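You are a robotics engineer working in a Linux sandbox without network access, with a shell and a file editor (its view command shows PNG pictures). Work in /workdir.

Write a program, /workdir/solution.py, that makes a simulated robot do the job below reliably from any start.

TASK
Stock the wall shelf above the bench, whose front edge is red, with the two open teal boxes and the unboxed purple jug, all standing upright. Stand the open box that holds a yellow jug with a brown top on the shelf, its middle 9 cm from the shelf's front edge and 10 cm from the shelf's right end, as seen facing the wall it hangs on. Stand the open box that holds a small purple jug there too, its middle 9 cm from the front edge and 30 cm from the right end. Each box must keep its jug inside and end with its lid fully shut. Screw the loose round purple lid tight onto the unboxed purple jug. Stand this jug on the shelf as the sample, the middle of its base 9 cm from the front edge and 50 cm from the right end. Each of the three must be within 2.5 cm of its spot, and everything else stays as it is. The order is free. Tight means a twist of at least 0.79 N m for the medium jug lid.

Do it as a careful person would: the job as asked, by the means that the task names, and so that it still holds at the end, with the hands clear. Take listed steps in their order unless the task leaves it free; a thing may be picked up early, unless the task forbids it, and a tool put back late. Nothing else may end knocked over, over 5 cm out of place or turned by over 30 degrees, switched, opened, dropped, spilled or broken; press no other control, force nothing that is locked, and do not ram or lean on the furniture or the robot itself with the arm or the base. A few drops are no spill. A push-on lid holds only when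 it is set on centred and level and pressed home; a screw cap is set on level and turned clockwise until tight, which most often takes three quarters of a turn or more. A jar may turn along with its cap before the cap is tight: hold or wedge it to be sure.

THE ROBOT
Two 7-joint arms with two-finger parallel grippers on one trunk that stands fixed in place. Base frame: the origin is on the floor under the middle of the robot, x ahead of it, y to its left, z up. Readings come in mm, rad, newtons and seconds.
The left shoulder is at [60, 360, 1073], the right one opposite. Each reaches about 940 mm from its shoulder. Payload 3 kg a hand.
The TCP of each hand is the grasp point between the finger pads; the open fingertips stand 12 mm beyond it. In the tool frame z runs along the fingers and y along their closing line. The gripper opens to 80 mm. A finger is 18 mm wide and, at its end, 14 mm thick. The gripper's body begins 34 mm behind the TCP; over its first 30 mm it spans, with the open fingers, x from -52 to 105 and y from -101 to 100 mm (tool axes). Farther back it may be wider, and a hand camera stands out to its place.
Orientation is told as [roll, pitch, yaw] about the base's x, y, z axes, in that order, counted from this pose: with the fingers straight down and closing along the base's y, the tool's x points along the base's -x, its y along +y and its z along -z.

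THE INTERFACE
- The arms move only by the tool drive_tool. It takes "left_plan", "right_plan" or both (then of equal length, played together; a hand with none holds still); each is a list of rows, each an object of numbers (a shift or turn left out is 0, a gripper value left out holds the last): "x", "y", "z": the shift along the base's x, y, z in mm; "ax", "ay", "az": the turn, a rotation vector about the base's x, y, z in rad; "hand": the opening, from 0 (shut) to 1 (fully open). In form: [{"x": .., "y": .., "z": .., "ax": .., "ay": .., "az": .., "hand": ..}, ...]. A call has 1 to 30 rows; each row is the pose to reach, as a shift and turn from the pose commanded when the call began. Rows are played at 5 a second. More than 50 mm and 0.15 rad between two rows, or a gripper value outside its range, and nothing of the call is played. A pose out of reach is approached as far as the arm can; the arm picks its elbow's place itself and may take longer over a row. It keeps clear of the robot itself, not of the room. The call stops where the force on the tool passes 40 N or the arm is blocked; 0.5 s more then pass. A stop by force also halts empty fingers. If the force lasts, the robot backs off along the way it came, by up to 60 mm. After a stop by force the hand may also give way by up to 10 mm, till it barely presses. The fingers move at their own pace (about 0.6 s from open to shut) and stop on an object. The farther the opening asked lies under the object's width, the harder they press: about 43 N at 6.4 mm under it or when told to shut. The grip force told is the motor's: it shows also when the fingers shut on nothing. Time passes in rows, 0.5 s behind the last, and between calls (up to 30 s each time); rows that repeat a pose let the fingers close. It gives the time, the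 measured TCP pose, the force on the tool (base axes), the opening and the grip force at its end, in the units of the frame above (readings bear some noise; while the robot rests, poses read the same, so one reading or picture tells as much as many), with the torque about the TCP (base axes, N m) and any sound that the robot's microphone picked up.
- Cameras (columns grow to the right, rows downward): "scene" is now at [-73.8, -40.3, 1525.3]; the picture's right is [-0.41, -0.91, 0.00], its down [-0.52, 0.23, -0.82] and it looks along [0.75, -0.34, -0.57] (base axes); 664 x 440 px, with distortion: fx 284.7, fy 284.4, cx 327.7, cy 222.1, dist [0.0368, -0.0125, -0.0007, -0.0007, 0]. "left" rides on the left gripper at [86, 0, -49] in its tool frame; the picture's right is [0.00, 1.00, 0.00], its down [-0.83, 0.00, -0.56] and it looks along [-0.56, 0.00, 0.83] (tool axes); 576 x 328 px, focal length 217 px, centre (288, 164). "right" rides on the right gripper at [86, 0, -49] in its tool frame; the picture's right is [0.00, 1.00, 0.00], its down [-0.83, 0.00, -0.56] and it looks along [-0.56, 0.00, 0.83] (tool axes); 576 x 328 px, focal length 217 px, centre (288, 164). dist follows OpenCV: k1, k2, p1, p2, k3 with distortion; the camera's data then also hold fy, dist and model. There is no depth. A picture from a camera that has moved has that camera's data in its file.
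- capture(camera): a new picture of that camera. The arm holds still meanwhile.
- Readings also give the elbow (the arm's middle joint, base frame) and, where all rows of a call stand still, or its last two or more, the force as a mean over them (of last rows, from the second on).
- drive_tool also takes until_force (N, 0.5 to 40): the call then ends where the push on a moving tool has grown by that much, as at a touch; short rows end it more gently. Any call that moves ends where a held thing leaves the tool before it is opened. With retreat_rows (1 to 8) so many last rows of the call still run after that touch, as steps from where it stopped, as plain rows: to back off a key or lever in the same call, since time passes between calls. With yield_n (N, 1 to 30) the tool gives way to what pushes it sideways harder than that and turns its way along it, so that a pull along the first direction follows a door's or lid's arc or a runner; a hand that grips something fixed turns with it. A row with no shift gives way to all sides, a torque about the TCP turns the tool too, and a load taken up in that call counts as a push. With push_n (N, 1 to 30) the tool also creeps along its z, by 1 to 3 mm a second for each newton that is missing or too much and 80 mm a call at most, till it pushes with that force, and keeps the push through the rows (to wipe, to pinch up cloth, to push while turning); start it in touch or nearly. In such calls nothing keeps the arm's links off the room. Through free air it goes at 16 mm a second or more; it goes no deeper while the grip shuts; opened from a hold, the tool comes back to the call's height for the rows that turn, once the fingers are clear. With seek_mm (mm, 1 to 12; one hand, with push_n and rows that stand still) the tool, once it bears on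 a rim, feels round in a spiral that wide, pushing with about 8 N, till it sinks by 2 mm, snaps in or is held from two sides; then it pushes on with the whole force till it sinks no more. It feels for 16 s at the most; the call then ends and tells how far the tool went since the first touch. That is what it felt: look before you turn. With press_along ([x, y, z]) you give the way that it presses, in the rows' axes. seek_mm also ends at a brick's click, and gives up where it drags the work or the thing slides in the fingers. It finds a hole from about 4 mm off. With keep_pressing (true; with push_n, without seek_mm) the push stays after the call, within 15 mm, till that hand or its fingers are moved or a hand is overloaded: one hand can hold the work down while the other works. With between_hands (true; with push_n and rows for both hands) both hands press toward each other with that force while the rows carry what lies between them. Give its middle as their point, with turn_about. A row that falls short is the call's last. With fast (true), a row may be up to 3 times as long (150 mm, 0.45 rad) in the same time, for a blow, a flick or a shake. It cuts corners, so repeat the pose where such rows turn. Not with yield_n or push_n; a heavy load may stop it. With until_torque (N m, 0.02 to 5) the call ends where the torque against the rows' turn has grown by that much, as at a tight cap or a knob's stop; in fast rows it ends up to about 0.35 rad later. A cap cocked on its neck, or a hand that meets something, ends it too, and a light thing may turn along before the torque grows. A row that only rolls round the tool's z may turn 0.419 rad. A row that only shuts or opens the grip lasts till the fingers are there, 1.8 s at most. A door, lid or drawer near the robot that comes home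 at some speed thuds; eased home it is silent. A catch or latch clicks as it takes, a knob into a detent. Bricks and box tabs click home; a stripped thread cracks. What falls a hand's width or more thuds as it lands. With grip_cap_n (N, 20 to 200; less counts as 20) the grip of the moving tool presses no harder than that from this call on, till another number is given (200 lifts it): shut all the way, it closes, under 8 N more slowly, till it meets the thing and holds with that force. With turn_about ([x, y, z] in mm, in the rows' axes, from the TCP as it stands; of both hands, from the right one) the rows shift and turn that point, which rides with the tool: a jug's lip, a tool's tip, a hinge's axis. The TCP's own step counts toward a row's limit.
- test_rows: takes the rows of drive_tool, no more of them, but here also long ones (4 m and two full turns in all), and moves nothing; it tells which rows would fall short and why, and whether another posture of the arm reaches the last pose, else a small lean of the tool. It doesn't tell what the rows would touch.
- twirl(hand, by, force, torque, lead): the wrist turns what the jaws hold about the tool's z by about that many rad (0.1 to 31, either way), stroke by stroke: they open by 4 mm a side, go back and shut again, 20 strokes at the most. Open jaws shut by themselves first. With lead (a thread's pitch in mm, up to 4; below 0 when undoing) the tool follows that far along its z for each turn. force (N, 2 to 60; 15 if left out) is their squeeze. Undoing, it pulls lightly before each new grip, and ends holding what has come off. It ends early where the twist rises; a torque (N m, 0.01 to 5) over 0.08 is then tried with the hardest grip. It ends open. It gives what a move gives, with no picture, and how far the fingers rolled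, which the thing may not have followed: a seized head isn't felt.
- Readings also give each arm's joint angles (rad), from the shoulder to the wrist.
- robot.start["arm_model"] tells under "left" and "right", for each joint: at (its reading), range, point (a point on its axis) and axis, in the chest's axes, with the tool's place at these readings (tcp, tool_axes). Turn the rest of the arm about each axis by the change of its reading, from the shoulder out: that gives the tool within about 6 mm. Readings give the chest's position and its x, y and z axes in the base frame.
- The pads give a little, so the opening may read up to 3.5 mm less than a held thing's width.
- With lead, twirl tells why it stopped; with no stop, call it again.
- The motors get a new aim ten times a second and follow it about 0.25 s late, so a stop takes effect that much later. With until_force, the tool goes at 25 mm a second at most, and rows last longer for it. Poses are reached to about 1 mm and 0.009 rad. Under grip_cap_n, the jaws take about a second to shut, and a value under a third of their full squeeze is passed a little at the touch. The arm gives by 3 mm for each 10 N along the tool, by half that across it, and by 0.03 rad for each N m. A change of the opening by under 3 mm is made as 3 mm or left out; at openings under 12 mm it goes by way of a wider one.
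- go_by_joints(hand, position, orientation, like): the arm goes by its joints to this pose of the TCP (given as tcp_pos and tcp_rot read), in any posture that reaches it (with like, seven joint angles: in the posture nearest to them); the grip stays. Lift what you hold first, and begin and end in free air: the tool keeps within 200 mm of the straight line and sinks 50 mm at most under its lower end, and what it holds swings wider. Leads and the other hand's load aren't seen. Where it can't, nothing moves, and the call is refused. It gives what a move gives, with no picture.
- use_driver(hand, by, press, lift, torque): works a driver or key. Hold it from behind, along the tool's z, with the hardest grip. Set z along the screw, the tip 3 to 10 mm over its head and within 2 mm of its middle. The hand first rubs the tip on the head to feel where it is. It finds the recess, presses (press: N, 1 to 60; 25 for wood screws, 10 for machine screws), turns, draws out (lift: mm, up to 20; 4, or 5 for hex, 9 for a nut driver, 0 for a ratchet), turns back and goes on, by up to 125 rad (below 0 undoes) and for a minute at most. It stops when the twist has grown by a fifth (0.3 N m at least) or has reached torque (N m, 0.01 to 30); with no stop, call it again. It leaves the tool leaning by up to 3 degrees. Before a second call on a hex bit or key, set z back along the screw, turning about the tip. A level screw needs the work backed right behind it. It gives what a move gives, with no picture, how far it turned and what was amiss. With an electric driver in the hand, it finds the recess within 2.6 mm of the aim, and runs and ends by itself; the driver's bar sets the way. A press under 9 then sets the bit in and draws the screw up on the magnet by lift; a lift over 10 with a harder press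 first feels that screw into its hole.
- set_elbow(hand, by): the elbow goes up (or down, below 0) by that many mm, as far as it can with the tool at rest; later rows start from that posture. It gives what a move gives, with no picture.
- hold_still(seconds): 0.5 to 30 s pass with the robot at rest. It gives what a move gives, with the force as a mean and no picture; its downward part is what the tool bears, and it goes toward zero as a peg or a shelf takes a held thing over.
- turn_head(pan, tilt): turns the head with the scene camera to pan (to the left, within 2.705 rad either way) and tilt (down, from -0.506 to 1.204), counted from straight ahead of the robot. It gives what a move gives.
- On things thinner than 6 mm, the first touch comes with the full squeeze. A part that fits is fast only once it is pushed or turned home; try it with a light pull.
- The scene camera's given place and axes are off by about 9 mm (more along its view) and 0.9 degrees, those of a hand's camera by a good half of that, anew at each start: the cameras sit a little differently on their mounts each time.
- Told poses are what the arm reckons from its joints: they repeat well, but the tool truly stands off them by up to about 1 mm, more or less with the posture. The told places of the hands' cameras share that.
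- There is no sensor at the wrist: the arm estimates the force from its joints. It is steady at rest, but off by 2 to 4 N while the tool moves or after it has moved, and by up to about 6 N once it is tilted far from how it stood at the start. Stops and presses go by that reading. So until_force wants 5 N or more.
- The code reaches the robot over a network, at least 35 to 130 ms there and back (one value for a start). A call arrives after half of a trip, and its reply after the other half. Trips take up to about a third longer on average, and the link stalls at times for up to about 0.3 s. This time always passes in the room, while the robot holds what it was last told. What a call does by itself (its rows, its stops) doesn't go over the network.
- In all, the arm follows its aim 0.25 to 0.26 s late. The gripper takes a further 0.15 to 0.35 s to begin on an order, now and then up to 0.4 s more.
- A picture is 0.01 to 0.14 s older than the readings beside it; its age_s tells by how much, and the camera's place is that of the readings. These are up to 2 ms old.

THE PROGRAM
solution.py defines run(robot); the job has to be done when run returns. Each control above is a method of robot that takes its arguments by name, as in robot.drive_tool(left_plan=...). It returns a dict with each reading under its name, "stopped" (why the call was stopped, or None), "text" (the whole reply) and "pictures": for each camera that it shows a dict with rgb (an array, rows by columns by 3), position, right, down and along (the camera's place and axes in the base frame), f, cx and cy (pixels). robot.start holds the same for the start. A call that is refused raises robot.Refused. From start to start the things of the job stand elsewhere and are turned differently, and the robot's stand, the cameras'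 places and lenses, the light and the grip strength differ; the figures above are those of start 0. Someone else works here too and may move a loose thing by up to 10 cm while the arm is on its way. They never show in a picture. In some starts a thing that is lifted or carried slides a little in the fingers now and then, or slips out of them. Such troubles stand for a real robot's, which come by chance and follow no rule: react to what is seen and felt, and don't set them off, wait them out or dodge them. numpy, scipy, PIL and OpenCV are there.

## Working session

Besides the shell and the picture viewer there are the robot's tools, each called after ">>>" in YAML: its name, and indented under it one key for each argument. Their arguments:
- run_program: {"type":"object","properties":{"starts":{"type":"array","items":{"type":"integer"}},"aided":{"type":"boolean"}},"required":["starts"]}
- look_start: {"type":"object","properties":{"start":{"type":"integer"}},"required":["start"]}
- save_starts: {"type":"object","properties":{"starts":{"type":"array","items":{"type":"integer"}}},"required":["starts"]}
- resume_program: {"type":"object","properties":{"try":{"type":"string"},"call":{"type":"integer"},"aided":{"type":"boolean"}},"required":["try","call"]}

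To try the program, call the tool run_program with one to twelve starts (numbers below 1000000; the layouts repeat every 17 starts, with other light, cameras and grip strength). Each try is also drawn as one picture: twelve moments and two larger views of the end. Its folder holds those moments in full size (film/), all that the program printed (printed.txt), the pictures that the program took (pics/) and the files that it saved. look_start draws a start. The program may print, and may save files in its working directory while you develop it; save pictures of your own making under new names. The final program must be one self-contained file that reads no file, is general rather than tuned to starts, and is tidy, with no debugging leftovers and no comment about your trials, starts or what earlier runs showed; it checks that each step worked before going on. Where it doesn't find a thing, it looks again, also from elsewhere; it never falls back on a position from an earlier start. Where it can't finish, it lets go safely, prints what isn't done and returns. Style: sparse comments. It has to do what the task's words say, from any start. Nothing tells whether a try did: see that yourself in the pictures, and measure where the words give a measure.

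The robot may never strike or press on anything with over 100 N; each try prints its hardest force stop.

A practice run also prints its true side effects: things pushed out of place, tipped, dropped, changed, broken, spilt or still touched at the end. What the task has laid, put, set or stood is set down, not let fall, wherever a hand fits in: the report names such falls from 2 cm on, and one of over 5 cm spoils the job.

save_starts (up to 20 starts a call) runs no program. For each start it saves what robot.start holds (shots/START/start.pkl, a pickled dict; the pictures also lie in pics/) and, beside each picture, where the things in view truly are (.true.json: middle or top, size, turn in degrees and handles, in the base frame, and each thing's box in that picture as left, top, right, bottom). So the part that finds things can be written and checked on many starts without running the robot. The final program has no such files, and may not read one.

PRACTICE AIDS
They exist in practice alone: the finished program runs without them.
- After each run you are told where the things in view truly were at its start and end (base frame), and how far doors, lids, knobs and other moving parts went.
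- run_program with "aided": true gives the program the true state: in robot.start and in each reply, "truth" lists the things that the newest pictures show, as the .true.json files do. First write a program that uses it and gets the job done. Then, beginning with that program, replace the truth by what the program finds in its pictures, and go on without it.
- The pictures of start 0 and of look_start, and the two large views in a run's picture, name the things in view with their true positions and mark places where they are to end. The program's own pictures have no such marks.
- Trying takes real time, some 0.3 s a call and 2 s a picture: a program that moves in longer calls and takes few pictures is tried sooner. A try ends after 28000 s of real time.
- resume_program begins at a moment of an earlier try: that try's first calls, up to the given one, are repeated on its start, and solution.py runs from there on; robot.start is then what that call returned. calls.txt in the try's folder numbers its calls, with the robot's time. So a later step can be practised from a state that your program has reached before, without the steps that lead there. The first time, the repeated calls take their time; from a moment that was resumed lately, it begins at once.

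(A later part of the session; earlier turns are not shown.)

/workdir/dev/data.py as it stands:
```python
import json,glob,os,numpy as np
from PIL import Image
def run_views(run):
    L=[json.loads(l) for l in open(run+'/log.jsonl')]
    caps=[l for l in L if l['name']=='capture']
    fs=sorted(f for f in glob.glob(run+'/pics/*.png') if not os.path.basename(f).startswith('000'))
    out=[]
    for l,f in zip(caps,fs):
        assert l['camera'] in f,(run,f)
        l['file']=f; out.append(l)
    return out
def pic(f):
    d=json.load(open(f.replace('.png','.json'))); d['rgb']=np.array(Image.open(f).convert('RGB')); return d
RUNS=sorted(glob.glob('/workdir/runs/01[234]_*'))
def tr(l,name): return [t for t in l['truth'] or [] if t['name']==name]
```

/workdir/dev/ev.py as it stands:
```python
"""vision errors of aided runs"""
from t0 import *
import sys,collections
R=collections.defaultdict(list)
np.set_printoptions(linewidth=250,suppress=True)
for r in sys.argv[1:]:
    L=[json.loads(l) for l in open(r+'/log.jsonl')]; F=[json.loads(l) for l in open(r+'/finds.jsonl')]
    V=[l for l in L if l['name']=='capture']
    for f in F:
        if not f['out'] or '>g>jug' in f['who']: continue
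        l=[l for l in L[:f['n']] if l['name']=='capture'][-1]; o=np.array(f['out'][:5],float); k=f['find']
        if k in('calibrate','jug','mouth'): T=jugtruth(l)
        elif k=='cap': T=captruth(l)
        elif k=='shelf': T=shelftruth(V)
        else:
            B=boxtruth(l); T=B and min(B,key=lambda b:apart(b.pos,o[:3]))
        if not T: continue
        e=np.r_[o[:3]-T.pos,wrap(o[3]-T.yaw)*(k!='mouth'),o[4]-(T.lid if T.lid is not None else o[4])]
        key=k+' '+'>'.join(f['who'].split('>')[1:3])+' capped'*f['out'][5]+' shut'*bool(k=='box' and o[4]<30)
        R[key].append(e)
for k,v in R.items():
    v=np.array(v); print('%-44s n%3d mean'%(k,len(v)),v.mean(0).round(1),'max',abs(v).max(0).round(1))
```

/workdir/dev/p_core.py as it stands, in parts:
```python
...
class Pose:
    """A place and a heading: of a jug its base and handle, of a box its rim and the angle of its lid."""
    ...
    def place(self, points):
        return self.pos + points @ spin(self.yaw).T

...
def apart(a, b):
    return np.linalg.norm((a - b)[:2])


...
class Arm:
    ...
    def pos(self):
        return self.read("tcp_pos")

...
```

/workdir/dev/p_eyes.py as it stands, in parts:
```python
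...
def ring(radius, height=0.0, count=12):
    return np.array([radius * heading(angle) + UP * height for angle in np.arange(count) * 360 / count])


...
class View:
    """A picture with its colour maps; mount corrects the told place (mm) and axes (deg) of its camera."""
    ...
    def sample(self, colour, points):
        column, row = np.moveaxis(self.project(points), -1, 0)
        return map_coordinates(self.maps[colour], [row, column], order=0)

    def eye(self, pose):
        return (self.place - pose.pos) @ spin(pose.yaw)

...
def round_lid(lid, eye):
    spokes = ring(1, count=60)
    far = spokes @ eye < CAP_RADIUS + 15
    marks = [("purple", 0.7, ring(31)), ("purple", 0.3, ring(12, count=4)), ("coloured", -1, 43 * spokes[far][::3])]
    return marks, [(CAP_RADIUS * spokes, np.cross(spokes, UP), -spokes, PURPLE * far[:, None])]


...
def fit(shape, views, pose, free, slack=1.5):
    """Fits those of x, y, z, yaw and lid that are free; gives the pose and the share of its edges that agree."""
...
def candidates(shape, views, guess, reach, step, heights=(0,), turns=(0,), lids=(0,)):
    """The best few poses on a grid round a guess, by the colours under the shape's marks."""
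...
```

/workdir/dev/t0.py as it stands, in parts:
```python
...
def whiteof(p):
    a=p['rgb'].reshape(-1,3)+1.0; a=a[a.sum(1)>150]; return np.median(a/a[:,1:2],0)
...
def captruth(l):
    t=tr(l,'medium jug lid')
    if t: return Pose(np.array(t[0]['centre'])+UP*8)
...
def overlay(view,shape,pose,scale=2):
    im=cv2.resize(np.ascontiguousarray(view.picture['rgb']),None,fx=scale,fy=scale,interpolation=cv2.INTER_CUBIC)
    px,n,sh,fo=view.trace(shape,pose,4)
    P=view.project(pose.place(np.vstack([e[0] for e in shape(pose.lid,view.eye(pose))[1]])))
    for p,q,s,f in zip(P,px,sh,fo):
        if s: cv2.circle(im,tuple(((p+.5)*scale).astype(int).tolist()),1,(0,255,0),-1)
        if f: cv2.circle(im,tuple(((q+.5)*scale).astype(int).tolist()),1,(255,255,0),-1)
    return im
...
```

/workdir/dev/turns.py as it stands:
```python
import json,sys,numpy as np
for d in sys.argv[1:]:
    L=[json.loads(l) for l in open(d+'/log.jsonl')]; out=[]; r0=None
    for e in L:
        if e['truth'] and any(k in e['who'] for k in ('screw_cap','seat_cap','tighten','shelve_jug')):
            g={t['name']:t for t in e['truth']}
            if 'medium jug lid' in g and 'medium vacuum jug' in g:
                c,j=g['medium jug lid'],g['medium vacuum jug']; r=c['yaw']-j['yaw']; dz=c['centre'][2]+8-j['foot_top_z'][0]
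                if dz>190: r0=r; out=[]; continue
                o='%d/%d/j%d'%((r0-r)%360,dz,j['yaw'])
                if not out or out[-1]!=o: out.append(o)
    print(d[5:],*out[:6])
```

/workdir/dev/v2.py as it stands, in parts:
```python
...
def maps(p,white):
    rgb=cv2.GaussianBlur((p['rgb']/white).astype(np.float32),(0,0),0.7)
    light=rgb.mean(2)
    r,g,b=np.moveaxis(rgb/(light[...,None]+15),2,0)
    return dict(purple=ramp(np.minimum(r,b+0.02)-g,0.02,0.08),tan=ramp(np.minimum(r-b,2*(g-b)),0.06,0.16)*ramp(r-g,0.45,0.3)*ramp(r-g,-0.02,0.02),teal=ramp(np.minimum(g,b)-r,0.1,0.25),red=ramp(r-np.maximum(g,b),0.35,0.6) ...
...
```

```bash
cd /workdir; cat > dev/tail.py <<'E'
import json,sys,numpy as np
r,a,b=sys.argv[1],float(sys.argv[2]),float(sys.argv[3])
L=[json.loads(l) for l in open(r+'/log.jsonl')]
for i,l in enumerate(L):
    if a<=l['t']<=b:
        s=''
        if l['truth'] and len(sys.argv)>4: s=' '.join('%s%s y%d t%s'%(t['name'][-7:],np.round(t['centre']).astype(int).tolist(),t['yaw'],t.get('tilt')) for t in l['truth'] if t['name'] in sys.argv[4].split(','))
        print(i+1,l['t'],l['who'].replace('attempt>','')[-34:],l['right_tcp_pos'],l['right_force'],l['right_gripper_width'],l['right_finger_force'],s)
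E
python3 dev/tail.py runs/017_start26 205 232 "small jug box"; python3 dev/tail.py runs/017_start26 70 95 "medium jug lid,medium vacuum jug"; ls runs/017_start31/pics | grep png | sed -n 18,26p;  python3 dev/tail.py runs/017_start31 60 84 "medium jug lid,medium vacuum jug"
```

```text
129 207.0 check_jug>move>drive [564.0, -436.3, 1428.5] [0.8, -2.4, 0.2] 80.0 0.0 
130 208.5 shelve_box>grip [563.9, -436.0, 1429.0] [0.3, -2.1, -0.1] 31.6 0.0 
131 212.6 shelve_box>close_in>travel>jump [656.0, -285.5, 1202.2] [-1.2, 0.6, 0.5] 31.6 0.0 
132 212.6 shelve_box>close_in>look [656.0, -285.5, 1202.2] [-1.2, 0.6, 0.5] 31.6 0.0 jug box[680, -300, 916] y180 t0 jug box[420, -300, 916] y180 t0
133 213.6 lve_box>close_in>travel>move>drive [658.7, -292.3, 1201.3] [-1.0, 1.8, 0.4] 31.6 0.2 
134 213.6 shelve_box>close_in>look [658.7, -292.3, 1201.3] [-1.0, 1.8, 0.4] 31.6 0.2 jug box[680, -300, 916] y180 t0 jug box[420, -300, 916] y180 t0
135 215.2 shelve_box>close_in>travel>jump [687.1, -250.1, 1118.5] [-0.6, -1.1, 0.7] 31.6 0.0 
136 215.9 lve_box>close_in>travel>move>drive [686.6, -251.1, 1092.7] [-0.7, -1.1, -0.4] 31.6 0.0 
137 215.9 shelve_box>close_in>look [686.6, -251.1, 1092.7] [-0.7, -1.1, -0.4] 31.6 0.0 jug box[680, -300, 916] y180 t0 jug box[420, -300, 916] y180 t0
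138 217.3 shelve_box>take>move>drive [675.3, -249.1, 1030.7] [-0.9, 0.5, 0.1] 31.6 0.1 
139 219.5 shelve_box>take>drive [683.7, -249.5, 991.3] [-0.7, 0.7, 1.1] 31.6 0.0 
140 221.0 shelve_box>take>grip [683.5, -249.5, 991.2] [-0.1, 0.9, 0.7] 2.7 38.0 
141 222.0 shelve_box>carry>drive [683.7, -249.3, 1009.0] [0.6, 1.7, -1.1] 5.9 0.3 
142 225.4 shelve_box>carry>drive [683.6, -248.9, 1305.8] [0.4, -0.4, -5.0] 2.7 37.6 
143 226.9 let_go>release>grip [683.3, -249.7, 1306.8] [0.8, -0.8, 1.5] 35.9 0.1 
144 227.9 let_go>drive [674.0, -249.5, 1354.9] [-0.2, 0.7, 0.4] 35.9 0.0 
145 229.1 shelve_box>grip [674.1, -249.5, 1355.7] [-0.2, 1.0, 0.1] 32.0 0.1 
146 230.6 shelve_box>close_in>travel>jump [655.7, -290.7, 1201.5] [2.3, 0.6, 2.3] 32.0 0.1 
147 230.6 shelve_box>close_in>look [655.7, -290.7, 1201.5] [2.3, 0.6, 2.3] 32.0 0.1 jug box[677, -113, 872] y-179 t90 jug box[420, -300, 916] y180 t0
52 71.8 p_jug>present_jug>touch_down>drive [627.3, -71.6, 990.5] [-0.2, 0.7, -0.8] 61.6 35.7 
53 72.9 p_jug>present_jug>touch_down>drive [627.1, -71.4, 990.5] [-0.4, 0.7, -1.0] 61.6 36.0 
54 74.5 cap_jug>present_jug>release>grip [627.1, -71.4, 990.5] [-0.5, 0.5, 1.7] 79.6 0.1 
55 75.6 cap_jug>present_jug>grip [627.1, -71.4, 990.5] [-0.4, 0.5, 1.9] 79.6 0.1 
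56 76.6 ent_jug>close_in>travel>move>drive [626.9, -72.0, 1044.8] [0.0, 0.4, -0.6] 79.6 0.1 
57 76.6 cap_jug>present_jug>close_in>look [626.9, -72.0, 1044.8] [0.0, 0.4, -0.6] 79.6 0.1 uum jug[621, -56, 907] y112 t0 jug lid[420, -100, 828] y90 t0
58 78.0 ick_cap>close_in>travel>move>drive [626.2, -71.9, 1118.6] [-0.7, -0.2, -0.8] 79.6 0.0 
59 80.5 _jug>pick_cap>close_in>travel>jump [419.4, -101.7, 1118.5] [-0.4, -1.1, 0.7] 79.6 0.0 
60 83.0 ick_cap>close_in>travel>move>drive [418.5, -101.5, 885.5] [0.4, -1.3, -1.5] 79.6 0.0 
61 83.0 cap_jug>pick_cap>close_in>look [418.5, -101.5, 885.5] [0.4, -1.3, -1.5] 79.6 0.0 uum jug[621, -56, 907] y112 t0 jug lid[420, -100, 828] y90 t0
62 84.1 cap_jug>pick_cap>take>move>drive [419.3, -101.8, 853.8] [0.3, -1.0, 0.9] 79.6 0.0 
63 85.8 cap_jug>pick_cap>take>drive [419.5, -101.5, 832.4] [0.0, 0.2, 0.0] 79.6 0.0 
64 86.6 cap_jug>pick_cap>take>drive [419.5, -101.5, 832.4] [-0.1, 0.0, 0.2] 80.0 0.0 
65 88.7 cap_jug>pick_cap>take>grip [419.5, -101.5, 832.4] [0.0, 0.2, 0.1] 70.2 37.7 
66 91.8 cap_jug>pick_cap>carry>drive [418.8, -101.7, 1102.3] [-1.0, -0.1, -1.4] 70.2 37.7 
67 92.6 _at_jug>close_in>travel>move>drive [418.7, -101.9, 1118.7] [-1.2, 0.5, -1.8] 70.2 37.6 
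044_right.png
058_right.png
063_right.png
068_right.png
073_right.png
079_right.png
084_right.png
089_right.png
094_right.png
45 60.8 p_jug>present_jug>touch_down>drive [599.5, -122.6, 989.4] [-1.1, -0.2, -2.8] 62.2 37.2 
46 62.3 cap_jug>present_jug>release>grip [599.0, -123.5, 989.6] [-2.4, 0.8, 0.9] 80.0 0.1 
47 63.4 cap_jug>present_jug>grip [599.0, -123.5, 989.6] [-2.4, 0.8, 1.0] 80.0 0.1 
48 64.4 ent_jug>close_in>travel>move>drive [600.0, -122.7, 1044.9] [-0.6, 0.3, -0.3] 80.0 0.1 
49 64.4 cap_jug>present_jug>close_in>look [600.0, -122.7, 1044.9] [-0.6, 0.3, -0.3] 80.0 0.1 uum jug[593, -109, 907] y108 t0 jug lid[420, -100, 828] y90 t0
50 65.7 ick_cap>close_in>travel>move>drive [599.9, -123.3, 1117.9] [-2.6, 0.4, -0.7] 80.0 0.2 
51 67.5 _jug>pick_cap>close_in>travel>jump [742.1, -153.2, 1119.0] [-2.5, -0.4, -0.8] 80.0 0.1 
52 69.8 ick_cap>close_in>travel>move>drive [742.2, -152.8, 884.2] [-0.7, 1.6, 0.5] 80.0 0.2 
53 69.8 cap_jug>pick_cap>close_in>look [742.2, -152.8, 884.2] [-0.7, 1.6, 0.5] 80.0 0.2 uum jug[593, -109, 907] y108 t0 jug lid[420, -100, 828] y90 t0
54 72.0 >close_in>search>travel>move>drive [741.9, -152.9, 1118.2] [-0.8, -1.2, 0.1] 80.0 0.0 
55 73.7 ck_cap>close_in>search>travel>jump [586.1, -190.3, 1256.1] [0.9, 0.0, -0.2] 80.0 0.1 
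56 75.4 ck_cap>close_in>search>travel>jump [403.7, -243.6, 1298.9] [-0.7, 0.2, 1.1] 80.0 0.0 
57 75.4 _jug>pick_cap>close_in>search>look [403.7, -243.6, 1298.9] [-0.7, 0.2, 1.1] 80.0 0.0 uum jug[593, -109, 907] y108 t0
58 78.7 _jug>pick_cap>close_in>travel>jump [591.1, -157.4, 1265.6] [-1.4, -2.2, 1.3] 80.0 0.1 
59 81.5 _jug>pick_cap>close_in>travel>jump [735.7, -67.3, 1119.3] [-0.6, -0.5, -0.5] 80.0 0.2 
60 83.6 ick_cap>close_in>travel>move>drive [734.3, -67.4, 883.9] [-0.6, 0.3, 0.8] 80.0 0.0 
61 83.6 cap_jug>pick_cap>close_in>look [734.3, -67.4, 883.9] [-0.6, 0.3, 0.8] 80.0 0.0 uum jug[593, -109, 907] y108 t0 jug lid[420, -100, 828] y90 t0
```

```bash
cd /workdir/dev; cat > t11.py <<'E'
from t0 import *
r='/workdir/runs/017_start31'; V=run_views(r); F=[json.loads(l) for l in open(r+'/finds.jsonl')]
white=whiteof(pic(V[0]['file'])); ims=[]
for f in [f for f in F if f['find']=='cap' and f['out'] and '>g>' not in f['who']][:2]:
    l=[l for l in V if l['t']<=f['t']][-1]; print(l['file'],f['out'])
    v=View(pic(l['file']),white,np.array(f['mount']))
    ims.append(overlay(v,round_lid,Pose(f['out'][:3]),1.5))
    print(fit(round_lid,[v],Pose(f['out'][:3]),(0,1))[1])
Image.fromarray(np.hstack(ims)).save('/tmp/o.png')
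E
python3 t11.py; cd ..; python3 dev/tail.py runs/016_start7 262 274; python3 dev/tail.py runs/017_start25 54 62;  python3 dev/tail.py runs/017_start32 100 135 "medium jug lid,medium vacuum jug"
```

```text
/workdir/runs/017_start31/pics/038_right.png [741.9697564738664, -152.9054270360626, 834.6195454881912, 0.0, 0.0, False]
0.7878787878787878
/workdir/runs/017_start31/pics/068_right.png [734.9811947571114, -67.38425230502234, 834.6195454881912, 0.0, 0.0, False]
0.78125
164 263.2 shelve_box>take>move>drive [425.2, -147.6, 1034.0] [1.7, -0.4, -1.0] 31.9 0.2 
165 265.4 shelve_box>take>drive [428.0, -147.2, 994.3] [1.5, 0.5, -0.8] 31.9 0.1 
166 267.0 shelve_box>take>grip [428.2, -147.3, 994.2] [1.2, -0.3, -0.4] 2.9 32.3 
167 268.0 shelve_box>carry>drive [427.5, -147.1, 1008.9] [3.0, -0.8, -6.6] 2.9 31.6 
168 269.4 shelve_box>carry>drive [427.9, -147.1, 1108.1] [1.4, 0.1, -1.7] 0.0 25.2 
169 271.0 let_go>release>grip [427.9, -147.2, 1107.9] [0.8, -0.7, -2.0] 36.0 0.0 
170 271.9 let_go>drive [423.3, -146.7, 1158.0] [0.5, -0.1, -1.4] 36.0 0.1 
171 273.5 shelve_box>grip [423.3, -146.8, 1157.8] [0.2, -0.1, -1.0] 31.9 0.0 
40 54.2 cap_jug>present_jug>carry>drive [618.3, -85.8, 1005.1] [0.1, -0.4, -4.0] 62.3 31.8 
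41 56.0 cap_jug>present_jug>carry>drive [630.0, -62.3, 1004.2] [-0.1, 0.2, -5.2] 62.3 31.8 
42 58.3 cap_jug>present_jug>carry>drive [639.9, -39.0, 1005.4] [1.3, -0.7, 0.1] 12.2 0.0 
43 60.0 let_go>release>grip [640.0, -38.9, 1005.5] [1.2, 0.1, -0.5] 36.4 0.0 
44 61.0 let_go>drive [640.1, -38.6, 1055.7] [0.4, -0.5, -1.8] 36.4 0.0 
72 100.4 cap_jug>seat_cap>drive [625.7, -70.6, 1023.2] [1.4, 0.1, 1.2] 69.9 43.0 
73 101.9 cap_jug>seat_cap>drive [625.4, -70.9, 1008.0] [2.9, 0.6, 0.5] 69.9 42.5 
74 119.5 cap_jug>seat_cap>settle_cap [631.2, -74.6, 1000.9] [-3.7, 11.3, 5.5] 69.9 42.5 
75 126.8 cap_jug>screw_cap>drive [631.5, -74.9, 998.8] [-2.8, 7.5, 7.4] 69.9 43.1 
76 129.1 cap_jug>screw_cap>regrip_cap>grip [631.3, -73.1, 998.7] [1.0, -0.6, -0.6] 80.2 0.1 
77 130.1 ug>screw_cap>regrip_cap>move>drive [634.1, -80.8, 1048.5] [3.6, 1.9, -2.1] 80.2 0.1 
78 134.9 cap_jug>screw_cap>regrip_cap>jump [634.1, -80.8, 1048.5] [3.4, 0.2, -0.3] 80.2 0.0 
79 134.9 cap_jug>screw_cap>regrip_cap>look [634.1, -80.8, 1048.5] [3.4, 0.2, -0.3] 80.2 0.0 uum jug[624, -55, 908] y109 t0 jug lid[630, -71, 993] y54 t0
```

View /tmp/o.png

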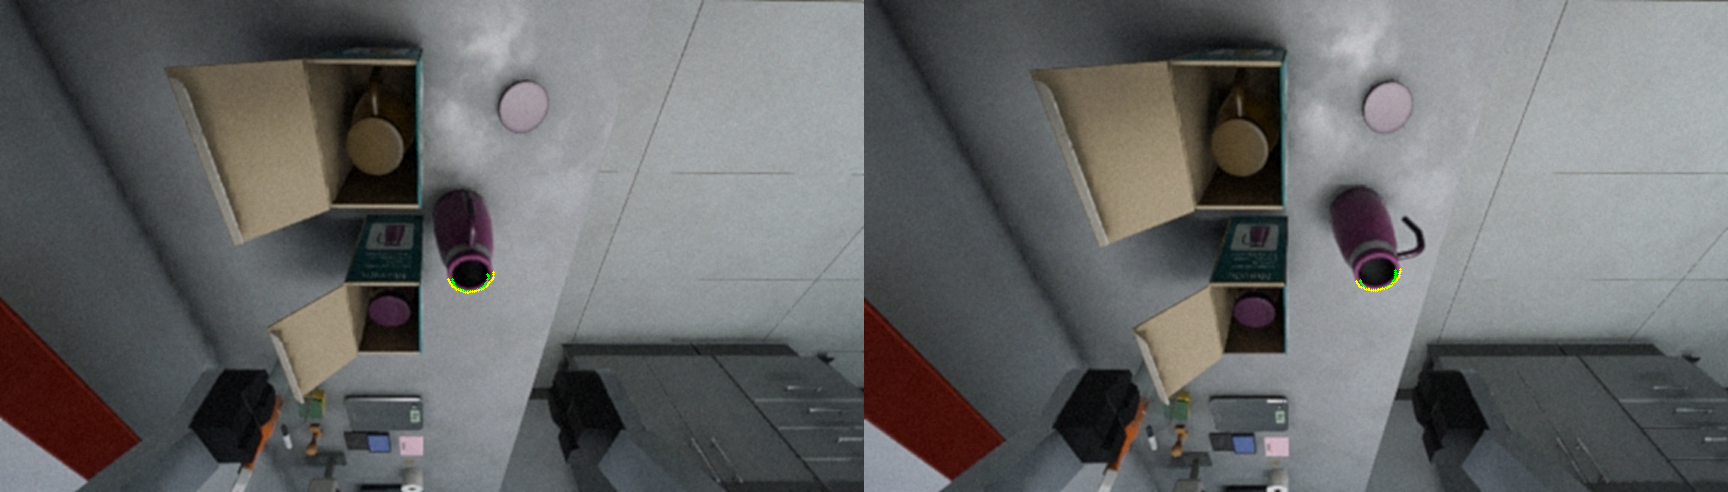

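```bash
cd /workdir; python3 - <<'E'
import json,glob,numpy as np,itertools
for r in sorted(glob.glob('/workdir/runs/017_*')):
    L=[json.loads(l) for l in open(r+'/log.jsonl')]
    o=[]
    for k,g in itertools.groupby(L,key=lambda l:'touch_down' in l['who']):
        g=list(g)
        if k: o.append(g[0]['who'].split('>')[-3][-3:]+' %.0f/%d'%(g[-1]['right_tcp_pos'][2],len(g)))
    s=[l for l in L if 'seat_cap>drive' in l['who']]
    p=[l for l in L if 'pick_cap>take>grip' in l['who']]
    print(r[-7:],' | '.join(o), '| seat',s and s[-1]['right_tcp_pos'][2],'pick',p and p[-1]['right_tcp_pos'][2])
E
cd dev; python3 ev.py ../runs/017_start{19,22,25,26,27,28,30,32,33}; python3 turns.py ../runs/017_*; cat > t12.py <<'E'
from t0 import *
for r in sorted(glob.glob('/workdir/runs/01[67]_*')):
    V=run_views(r); F=[json.loads(l) for l in open(r+'/finds.jsonl')]
    white=whiteof(pic(V[0]['file']))
    f=[f for f in F if f['find']=='cap' and 'survey' in f['who']][0]
    l=[l for l in V if l['t']<=f['t']][-1]
    v=View(pic(l['file']),white,np.array(f['mount'])); T=[captruth(x) for x in V if captruth(x)][0]
    g=Pose([555,T.pos[1],836]); o=[]
    for p in candidates(round_lid,[v],g,300,4):
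        sc=sum(w*v.sample(c,p.place(P)).mean() for c,w,P in round_lid(0,v.eye(g))[0])
        q,sh=fit(round_lid,[v],p,(0,1)); o.append('%s sc%.2f sh%.2f'%('CAP' if apart(q.pos,T.pos)<10 else q.pos[:2].round(),sc,sh))
    print(r[-7:],' | '.join(o))
E
python3 t12.py
```

```text
start19 jug 990/2 | jug 1370/2 | box 1372/2 | box 1372/2 | box 1372/2 | box 1372/2 | seat 1008.1 pick 832.5
start22 jug 990/2 | jug 1370/2 | box 1373/2 | box 1373/2 | box 1373/2 | box 1372/2 | seat 999.4 pick 832.8
start25 jug 1370/2 | box 1372/2 | box 1372/2 | box 1372/2 | box 1372/2 | seat 999.6 pick 832.8
start26 jug 990/2 | jug 1371/2 | box 1373/2 | box 1373/2 | seat 1007.5 pick 832.4
start27 jug 992/2 | jug 1373/2 | box 1374/2 | box 1374/2 | box 1374/2 | box 1374/2 | seat 1000.7 pick 834.0
start28 jug 992/2 | jug 1373/2 | box 1374/2 | box 1374/2 | box 1375/2 | box 1375/2 | seat 1009.4 pick 834.2
start30 jug 990/2 | jug 1370/2 | box 1371/2 | box 1371/2 | box 1372/2 | box 1372/2 | seat 999.0 pick 832.7
start31 jug 989/2 | box 1372/2 | box 1372/2 | box 1372/2 | box 1372/2 | seat [] pick []
start32 jug 991/2 | jug 1370/2 | box 1372/2 | box 1372/2 | box 1372/2 | box 1373/2 | seat 1008.0 pick 833.7
start33 jug 990/2 | jug 1371/2 | box 1372/2 | box 1372/2 | box 1373/2 | box 1373/2 | seat 1007.1 pick 832.3
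shelf find_shelf                             n  9 mean [-3.6  5.5  8.3 -0.1  0. ] max [29.2 31.8 41.4  1.1  0. ]
mouth calibrate>search                       n  9 mean [ 30.3   7.9 -36.5   0.    0. ] max [48.5 14.3 58.2  0.   0. ]
mouth calibrate                              n 54 mean [ 0.6  2.  -9.3  0.   0. ] max [13.2 14.3 26.7  0.   0. ]
calibrate calibrate                          n  9 mean [-0.1  0.1 -0.5  0.   0. ] max [1.4 2.3 1.2 0.  0. ]
shelf measure_shelf                          n 18 mean [ 8.1  0.2 -0.7  0.   0. ] max [25.1  2.2  1.4  0.3  0. ]
box search                                   n 18 mean [-2.1  1.  -0.  -0.7 -2.7] max [4.7 6.5 1.3 2.5 4.9]
jug present_jug>close_in                     n 24 mean [-0.2 -0.5 -0.7  6.3  0. ] max [ 7.4  2.4  1.2 88.   0. ]
cap pick_cap>close_in                        n  9 mean [-0.1 -0.4 -0.5  0.   0. ] max [1.4 1.5 1.2 0.  0. ]
jug hold_handle>look_at_jug                  n 10 mean [ 0.4 -0.3 -0.5  0.4  0. ] max [3.8 2.2 1.2 1.  0. ]
jug hold_handle                              n  9 mean [ 0.2 -0.4 -0.5  0.3  0. ] max [2.1 2.  1.2 1.  0. ]
jug seat_cap>look_at_jug                     n  9 mean [ 0.  -0.1 -0.5  0.7  0. ] max [1.3 2.2 1.2 2.  0. ]
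jug screw_cap>regrip_cap capped              n 19 mean [ 0.3 -0.8 -0.5  0.3  0. ] max [3.5 2.7 1.2 3.  0. ]
jug close_in capped                          n 12 mean [-0.4 -0.3 -0.6 -1.   0. ] max [2.2 2.  1.2 2.  0. ]
jug  capped                                  n  9 mean [-0.7  0.1 -0.7 -1.   0. ] max [2.7 2.  1.4 2.  0. ]
box close_in                                 n 38 mean [-1.7  0.  -0.   0.1 -1.6] max [5.6 3.9 1.3 0.5 4.4]
box                                          n 17 mean [-1.6  0.9 -0.1  1.8  1.1] max [4.9 5.  0.9 2.9 2.6]
box  shut                                    n 17 mean [-0.1  2.8 -0.1 -0.9 -1.9] max [2.8 6.7 0.9 1.8 2.7]
ns/017_start19 179/181/j110 344/179/j108 357/179/j106
ns/017_start22 176/181/j109 346/179/j111 349/179/j108
ns/017_start25 175/181/j122 343/179/j124 350/179/j121
ns/017_start26 176/181/j112 344/179/j113 347/179/j109
ns/017_start27 175/181/j112 343/179/j114 351/179/j112
ns/017_start28 176/181/j110 339/179/j109 347/179/j108
ns/017_start30 175/181/j108 342/179/j109 350/179/j106
ns/017_start31
ns/017_start32 179/181/j109 344/179/j110 350/179/j107
ns/017_start33 169/183/j107 339/181/j103 150/179/j103 158/179/j100
_start0 CAP sc1.00 sh1.00 | [ 836. -221.] sc0.62 sh0.94 | [692.   9.] sc0.57 sh0.48 | [768.  21.] sc0.47 sh0.81
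_start1 CAP sc1.00 sh1.00 | [ 838. -222.] sc0.58 sh0.88 | [656.  24.] sc0.57 sh0.48 | [633. -28.] sc0.47 sh0.45
start11 CAP sc1.00 sh1.00 | [ 737. -154.] sc0.61 sh0.59 | [ 811. -152.] sc0.55 sh0.84 | [ 835. -375.] sc0.50 sh0.97
start12 CAP sc0.97 sh1.00 | [829. -13.] sc0.61 sh0.81 | [755. -13.] sc0.54 sh0.56 | [708. -25.] sc0.53 sh0.64
_start3 CAP sc1.00 sh1.00 | [697. -96.] sc0.60 sh0.50 | [ 840. -315.] sc0.59 sh0.94 | [774. -84.] sc0.51 sh0.78
_start4 CAP sc1.00 sh1.00 | [ 715. -131.] sc0.63 sh0.50 | [ 793. -122.] sc0.51 sh0.78 | [ 844. -370.] sc0.48 sh0.94
_start6 CAP sc1.00 sh1.00 | [ 839. -320.] sc0.63 sh1.00 | [ 752. -145.] sc0.62 sh0.53 | [ 830. -148.] sc0.56 sh0.81
_start7 CAP sc1.00 sh1.00 | [761.  -4.] sc0.59 sh0.56 | [834.  -2.] sc0.53 sh0.84 | [715. -16.] sc0.52 sh0.61
start19 CAP sc1.00 sh1.00 | [ 844. -270.] sc0.60 sh0.91 | [708. -81.] sc0.58 sh0.50 | [786. -78.] sc0.52 sh0.75
start22 CAP sc1.00 sh1.00 | [725. -80.] sc0.60 sh0.56 | [801. -80.] sc0.53 sh0.81 | [ 846. -271.] sc0.49 sh0.88
start25 CAP sc1.00 sh1.00 | [687. -41.] sc0.56 sh0.52 | [ 842. -274.] sc0.55 sh0.88 | [764. -32.] sc0.52 sh0.78
start26 CAP sc0.90 sh1.00 | [ 679. -146.] sc0.60 sh0.47 | [ 837. -321.] sc0.54 sh1.00 | [ 755. -146.] sc0.49 sh0.78
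start27 CAP sc0.99 sh1.00 | [677. -55.] sc0.57 sh0.50 | [ 837. -319.] sc0.56 sh1.00 | [ 652. -106.] sc0.51 sh0.55
start28 CAP sc1.00 sh1.00 | [ 741. -150.] sc0.59 sh0.56 | [ 699. -161.] sc0.55 sh0.48 | [ 820. -144.] sc0.53 sh0.78
start30 CAP sc1.00 sh1.00 | [ 844. -368.] sc0.64 sh0.84 | [ 708. -159.] sc0.57 sh0.56 | [ 783. -155.] sc0.52 sh0.81
start31 [ 664. -152.] sc0.61 sh0.53 | [ 740. -152.] sc0.57 sh0.76 | [ 627. -157.] sc0.51 sh0.58 | CAP sc0.47 sh1.00
start32 CAP sc1.00 sh1.00 | [ 839. -320.] sc0.72 sh0.88 | [693. -93.] sc0.60 sh0.53 | [ 655. -105.] sc0.56 sh0.53
start33 CAP sc0.97 sh1.00 | [734. -10.] sc0.56 sh0.48 | [809.  -6.] sc0.55 sh0.81 | [ 841. -220.] sc0.51 sh0.94
```

```bash
cd /workdir/dev; cat > t13.py <<'E'
from t0 import *
import collections
for r in sorted(glob.glob('/workdir/runs/01[67]_*')):
    V=run_views(r); F=[json.loads(l) for l in open(r+'/finds.jsonl')]
    white=whiteof(pic(V[0]['file'])); mount=np.array(F[-1]['mount']); o=[]; seen=set()
    for l in V:
        c=captruth(l); k=[x for x in ('survey','pick_cap','regrip','shelve_jug','check_jug') if x in l['who']]
        if not c or not k or l['camera']!='right' or 'calibrate' in l['who'] or 'shelf' in l['who']: continue
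        v=View(pic(l['file']),white,mount); light=v.rgb.mean(2); R,G,B=np.moveaxis(v.rgb,2,0)/(light+15)
        v.maps.update(m=np.minimum(R,B+0.02)-G,L=light,R=R-G,B=B-G)
        P=c.place(ring(25)); s='%s %.2f/%d'%(k[0][:3],np.median(v.sample('m',P)),np.median(v.sample('L',P)))
        if k[0]=='survey': s+='(%.2f %.2f bg %.2f %.2f)'%(*[np.median(v.sample(n,P)) for n in 'RB'],*[np.median(v.sample(n,c.place(ring(55)))) for n in 'RB'])
        if k[0] not in seen or k[0]=='regrip' and len(o)<5: o.append(s)
        seen.add(k[0])
    print(r[-7:],white.round(2),' | '.join(o))
E
python3 t13.py; python3 - <<'E'
import json,glob
for r in glob.glob('/workdir/runs/017_start25'):
    for f in map(json.loads,open(r+'/finds.jsonl')):
        if 'present' in f['who'] and f['find']=='jug': print(r[-7:],f['t'],[round(x,1) for x in f['out'][:4]] if f['out'] else None)
E
python3 tail.py ../runs/017_start25 60 80 "medium vacuum jug" | grep look
```

```text
_start0 [0.91 1.   1.04] pic 0.10/68 | reg 0.31/25 | reg 0.28/29 | she 0.19/65
_start1 [0.91 1.   1.04] pic 0.10/69 | reg 0.32/23 | reg 0.32/20 | reg 0.29/24 | she 0.19/58
start11 [0.95 1.   1.01] pic 0.07/96 | reg 0.32/32 | reg 0.29/34 | she 0.17/88
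start12 [0.93 1.   0.98] pic 0.09/90 | reg 0.32/31 | reg 0.29/32 | she 0.15/90
_start3 [0.98 1.   0.97] pic 0.09/81 | reg 0.33/37 | reg 0.30/31 | she 0.21/74
_start4 [0.96 1.   0.98] pic 0.11/64 | reg 0.31/23 | reg 0.28/25 | she 0.17/71
_start6 [0.95 1.   0.99] pic 0.11/59 | reg 0.29/23 | reg 0.28/25 | she 0.17/66
_start7 [0.98 1.   0.96] pic 0.08/86 | reg 0.33/39 | reg 0.30/33 | she 0.18/82
start19 [0.9  1.   1.02] pic 0.12/50 | reg 0.29/25 | reg 0.27/23 | she 0.21/57 | che 0.28/32
start22 [0.96 1.   0.98] pic 0.10/68 | reg 0.31/30 | reg 0.29/28 | she 0.16/85 | che 0.25/35
start25 [0.9  1.   1.02] pic 0.20/42 | reg 0.30/27 | reg 0.31/28 | she 0.19/63 | che 0.27/33
start26 [0.92 1.   0.99] pic 0.12/61 | reg 0.30/26 | reg 0.27/23 | she 0.18/75 | che 0.26/33
start27 [0.88 1.   1.07] pic 0.12/57 | reg 0.32/25 | reg 0.29/26 | she 0.19/68 | che 0.27/33
start28 [0.85 1.   1.05] pic 0.11/63 | reg 0.30/23 | reg 0.28/25 | she 0.18/74 | che 0.27/35
start30 [0.92 1.   0.99] pic 0.10/78 | reg 0.30/28 | reg 0.28/29 | she 0.16/80 | che 0.26/39
start31 [0.96 1.   1.03] pic 0.00/0
start32 [0.86 1.   1.1 ] pic 0.11/46 | reg 0.32/14 | reg 0.31/17 | she 0.18/55 | che 0.29/22
start33 [0.94 1.   1.01] pic 0.10/67 | reg 0.30/20 | reg 0.29/23 | reg 0.26/27 | she 0.18/74 | che 0.25/29
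start25 49.0 [618.3, -85.2, 819.0, -178.0]
start25 67.5 [593.6, -73.0, 819.0, -178.0]
start25 73.1 [594.2, -73.5, 819.0, 122.0]
start25 78.2 [594.1, -73.7, 819.0, -150.0]
start25 82.6 [594.1, -73.6, 819.0, 124.0]
start25 87.2 [593.9, -73.4, 819.0, 124.0]
49 67.5 cap_jug>present_jug>close_in>look [617.5, -84.7, 1045.4] [1.3, 0.2, -1.0] 79.8 0.0 uum jug[585, -58, 907] y122 t0
53 73.1 cap_jug>present_jug>close_in>look [593.5, -73.2, 1044.9] [0.5, 0.5, 0.0] 79.8 0.0 uum jug[585, -58, 907] y122 t0
57 78.2 cap_jug>present_jug>close_in>look [594.2, -73.1, 1046.3] [1.3, 0.4, -0.8] 79.8 0.1 uum jug[585, -58, 907] y122 t0
```

```bash
cd /workdir/dev; cat > t14.py <<'E'
from t0 import *
r='/workdir/runs/017_start25'; V=run_views(r)
ims=[pic(l['file'])['rgb'] for l in V if 'present' in l['who']][:6]
ims=[np.clip(i*1.6,0,255).astype(np.uint8) for i in ims]
Image.fromarray(np.vstack([np.hstack(ims[:3]),np.hstack(ims[3:])])).save('/tmp/o.png')
E
python3 t14.py
```

```text
(no output)
```

View /tmp/o.png

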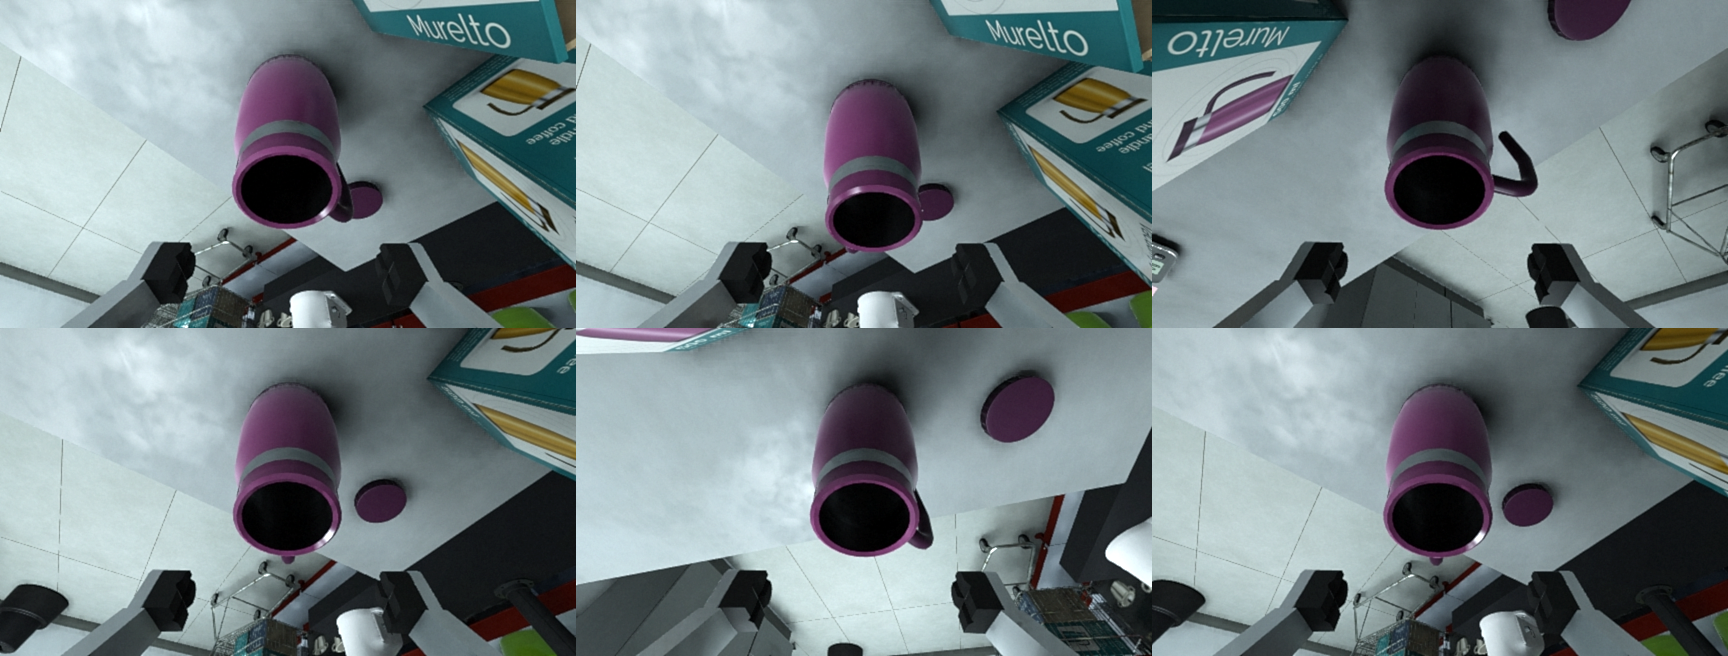

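```bash
cd /workdir; cp solution.py /tmp/sol_keep.py; cat > solution.py <<'E'
def run(robot):
    o=robot.capture(camera="right")
    print(o['right_tcp_pos'],o['right_gripper_width'],[(t['name'],t['centre'],t.get('tilt'),t['yaw']) for t in o['truth'] if t['name']=='small jug box'])
E
```

```text
(no output)
```

>>> resume_program:
  try: "runs/017_start26"
  call: 142
  aided: true

```text
start 26: the program crashed; ended at 225 s after 1 calls; force stops 1, the hardest at 40 N; side effects: jug box is still touched; picture: runs/018_start26/film.png
truly, at the start (base frame, mm): small jug box middle [680.0, -300.0, 916.0], turned 180.0 degrees; display shelf top [695.0, -655.0, 1200.0], turned 90.0 degrees; small jug box lid middle [680.0, -388.0, 1053.0], turned to 133.7 degrees (shut 0.0, open 170.0); small jug box middle [420.0, -300.0, 916.0], turned 180.0 degrees; small jug box lid middle [420.0, -388.0, 1053.0], turned to 133.7 degrees (shut 0.0, open 170.0); medium vacuum jug middle [600.0, -178.0, 907.0], turned -180.0 degrees
truly, at the end (base frame, mm): small jug box middle [678.0, -299.0, 1215.0], turned -180.0 degrees; display shelf top [695.0, -655.0, 1200.0], turned 90.0 degrees; small jug box lid middle [679.0, -383.0, 1355.0], turned to 125.3 degrees (shut 0.0, open 170.0); small jug box middle [420.0, -300.0, 916.0], turned 180.0 degrees; small jug box lid middle [420.0, -388.0, 1053.0], turned to 133.7 degrees (shut 0.0, open 170.0); medium vacuum jug middle [775.0, -618.0, 1287.0], turned 95.0 degrees; small jug lid middle [694.0, -300.0, 1267.0], turned -179.0 degrees; small vacuum jug middle [678.0, -299.0, 1196.0], turned -179.0 degrees; medium jug lid middle [776.0, -634.0, 1371.0], turned -135.0 degrees; small jug lid middle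 [435.0, -300.0, 968.0], turned 180.0 degrees
truly, parts that move: small jug box lid turns from 0 (shut) to 170 (open) degrees: 133.7 at the start, 133.7 to 133.7 on the way, 133.7 at the end; small jug box lid turns from 0 (shut) to 170 (open) degrees: 133.7 at the start, 133.7 to 133.7 on the way, 133.7 at the end; shopping basket right handle turns from 90 (shut) to -12 (open) degrees: 90 at the start, 90 to 90 on the way, 90 at the end; small jug box lid turns from 0 (shut) to 170 (open) degrees: 132.9 at the start, 132.9 to 132.9 on the way, 132.9 at the end; small jug box lid turns from 0 (shut) to 170 (open) degrees: 125.6 at the start, 125.6 to 125.6 on the way, 125.6 at the end; small jug box lid turns from 0 (shut) to 170 (open) degrees: 125.3 at the start, 125.3 to 125.3 on the way, 125.3 at the end; small jug box lid turns from 0 (shut) to 170 (open) degrees: 125.3 at the start, 125.3 to 125.3 on the way, 125.3 at the end
Traceback (most recent call last):
  File "solution.py", line 3, in run
    print(o['right_tcp_pos'],o['right_gripper_width'],[(t['name'],t['centre'],t.get('tilt'),t['yaw']) for t in o['truth'] if t['name']=='small jug box'])
          ~^^^^^^^^^^^^^^^^^
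KeyError: 'right_tcp_pos'
```

```bash
cd /workdir; cp /tmp/sol_keep.py solution.py; ls runs/018_start26/pics; f=$(ls runs/018_start26/pics/*right.png | tail -1); python3 -c "
from PIL import Image; import numpy as np,sys
i=np.array(Image.open('$f').convert('RGB')); Image.fromarray(np.clip(i*1.5,0,255).astype('uint8')).resize((1152,656)).save('/tmp/o.png')"
```

```text
174_right.json
174_right.png
```

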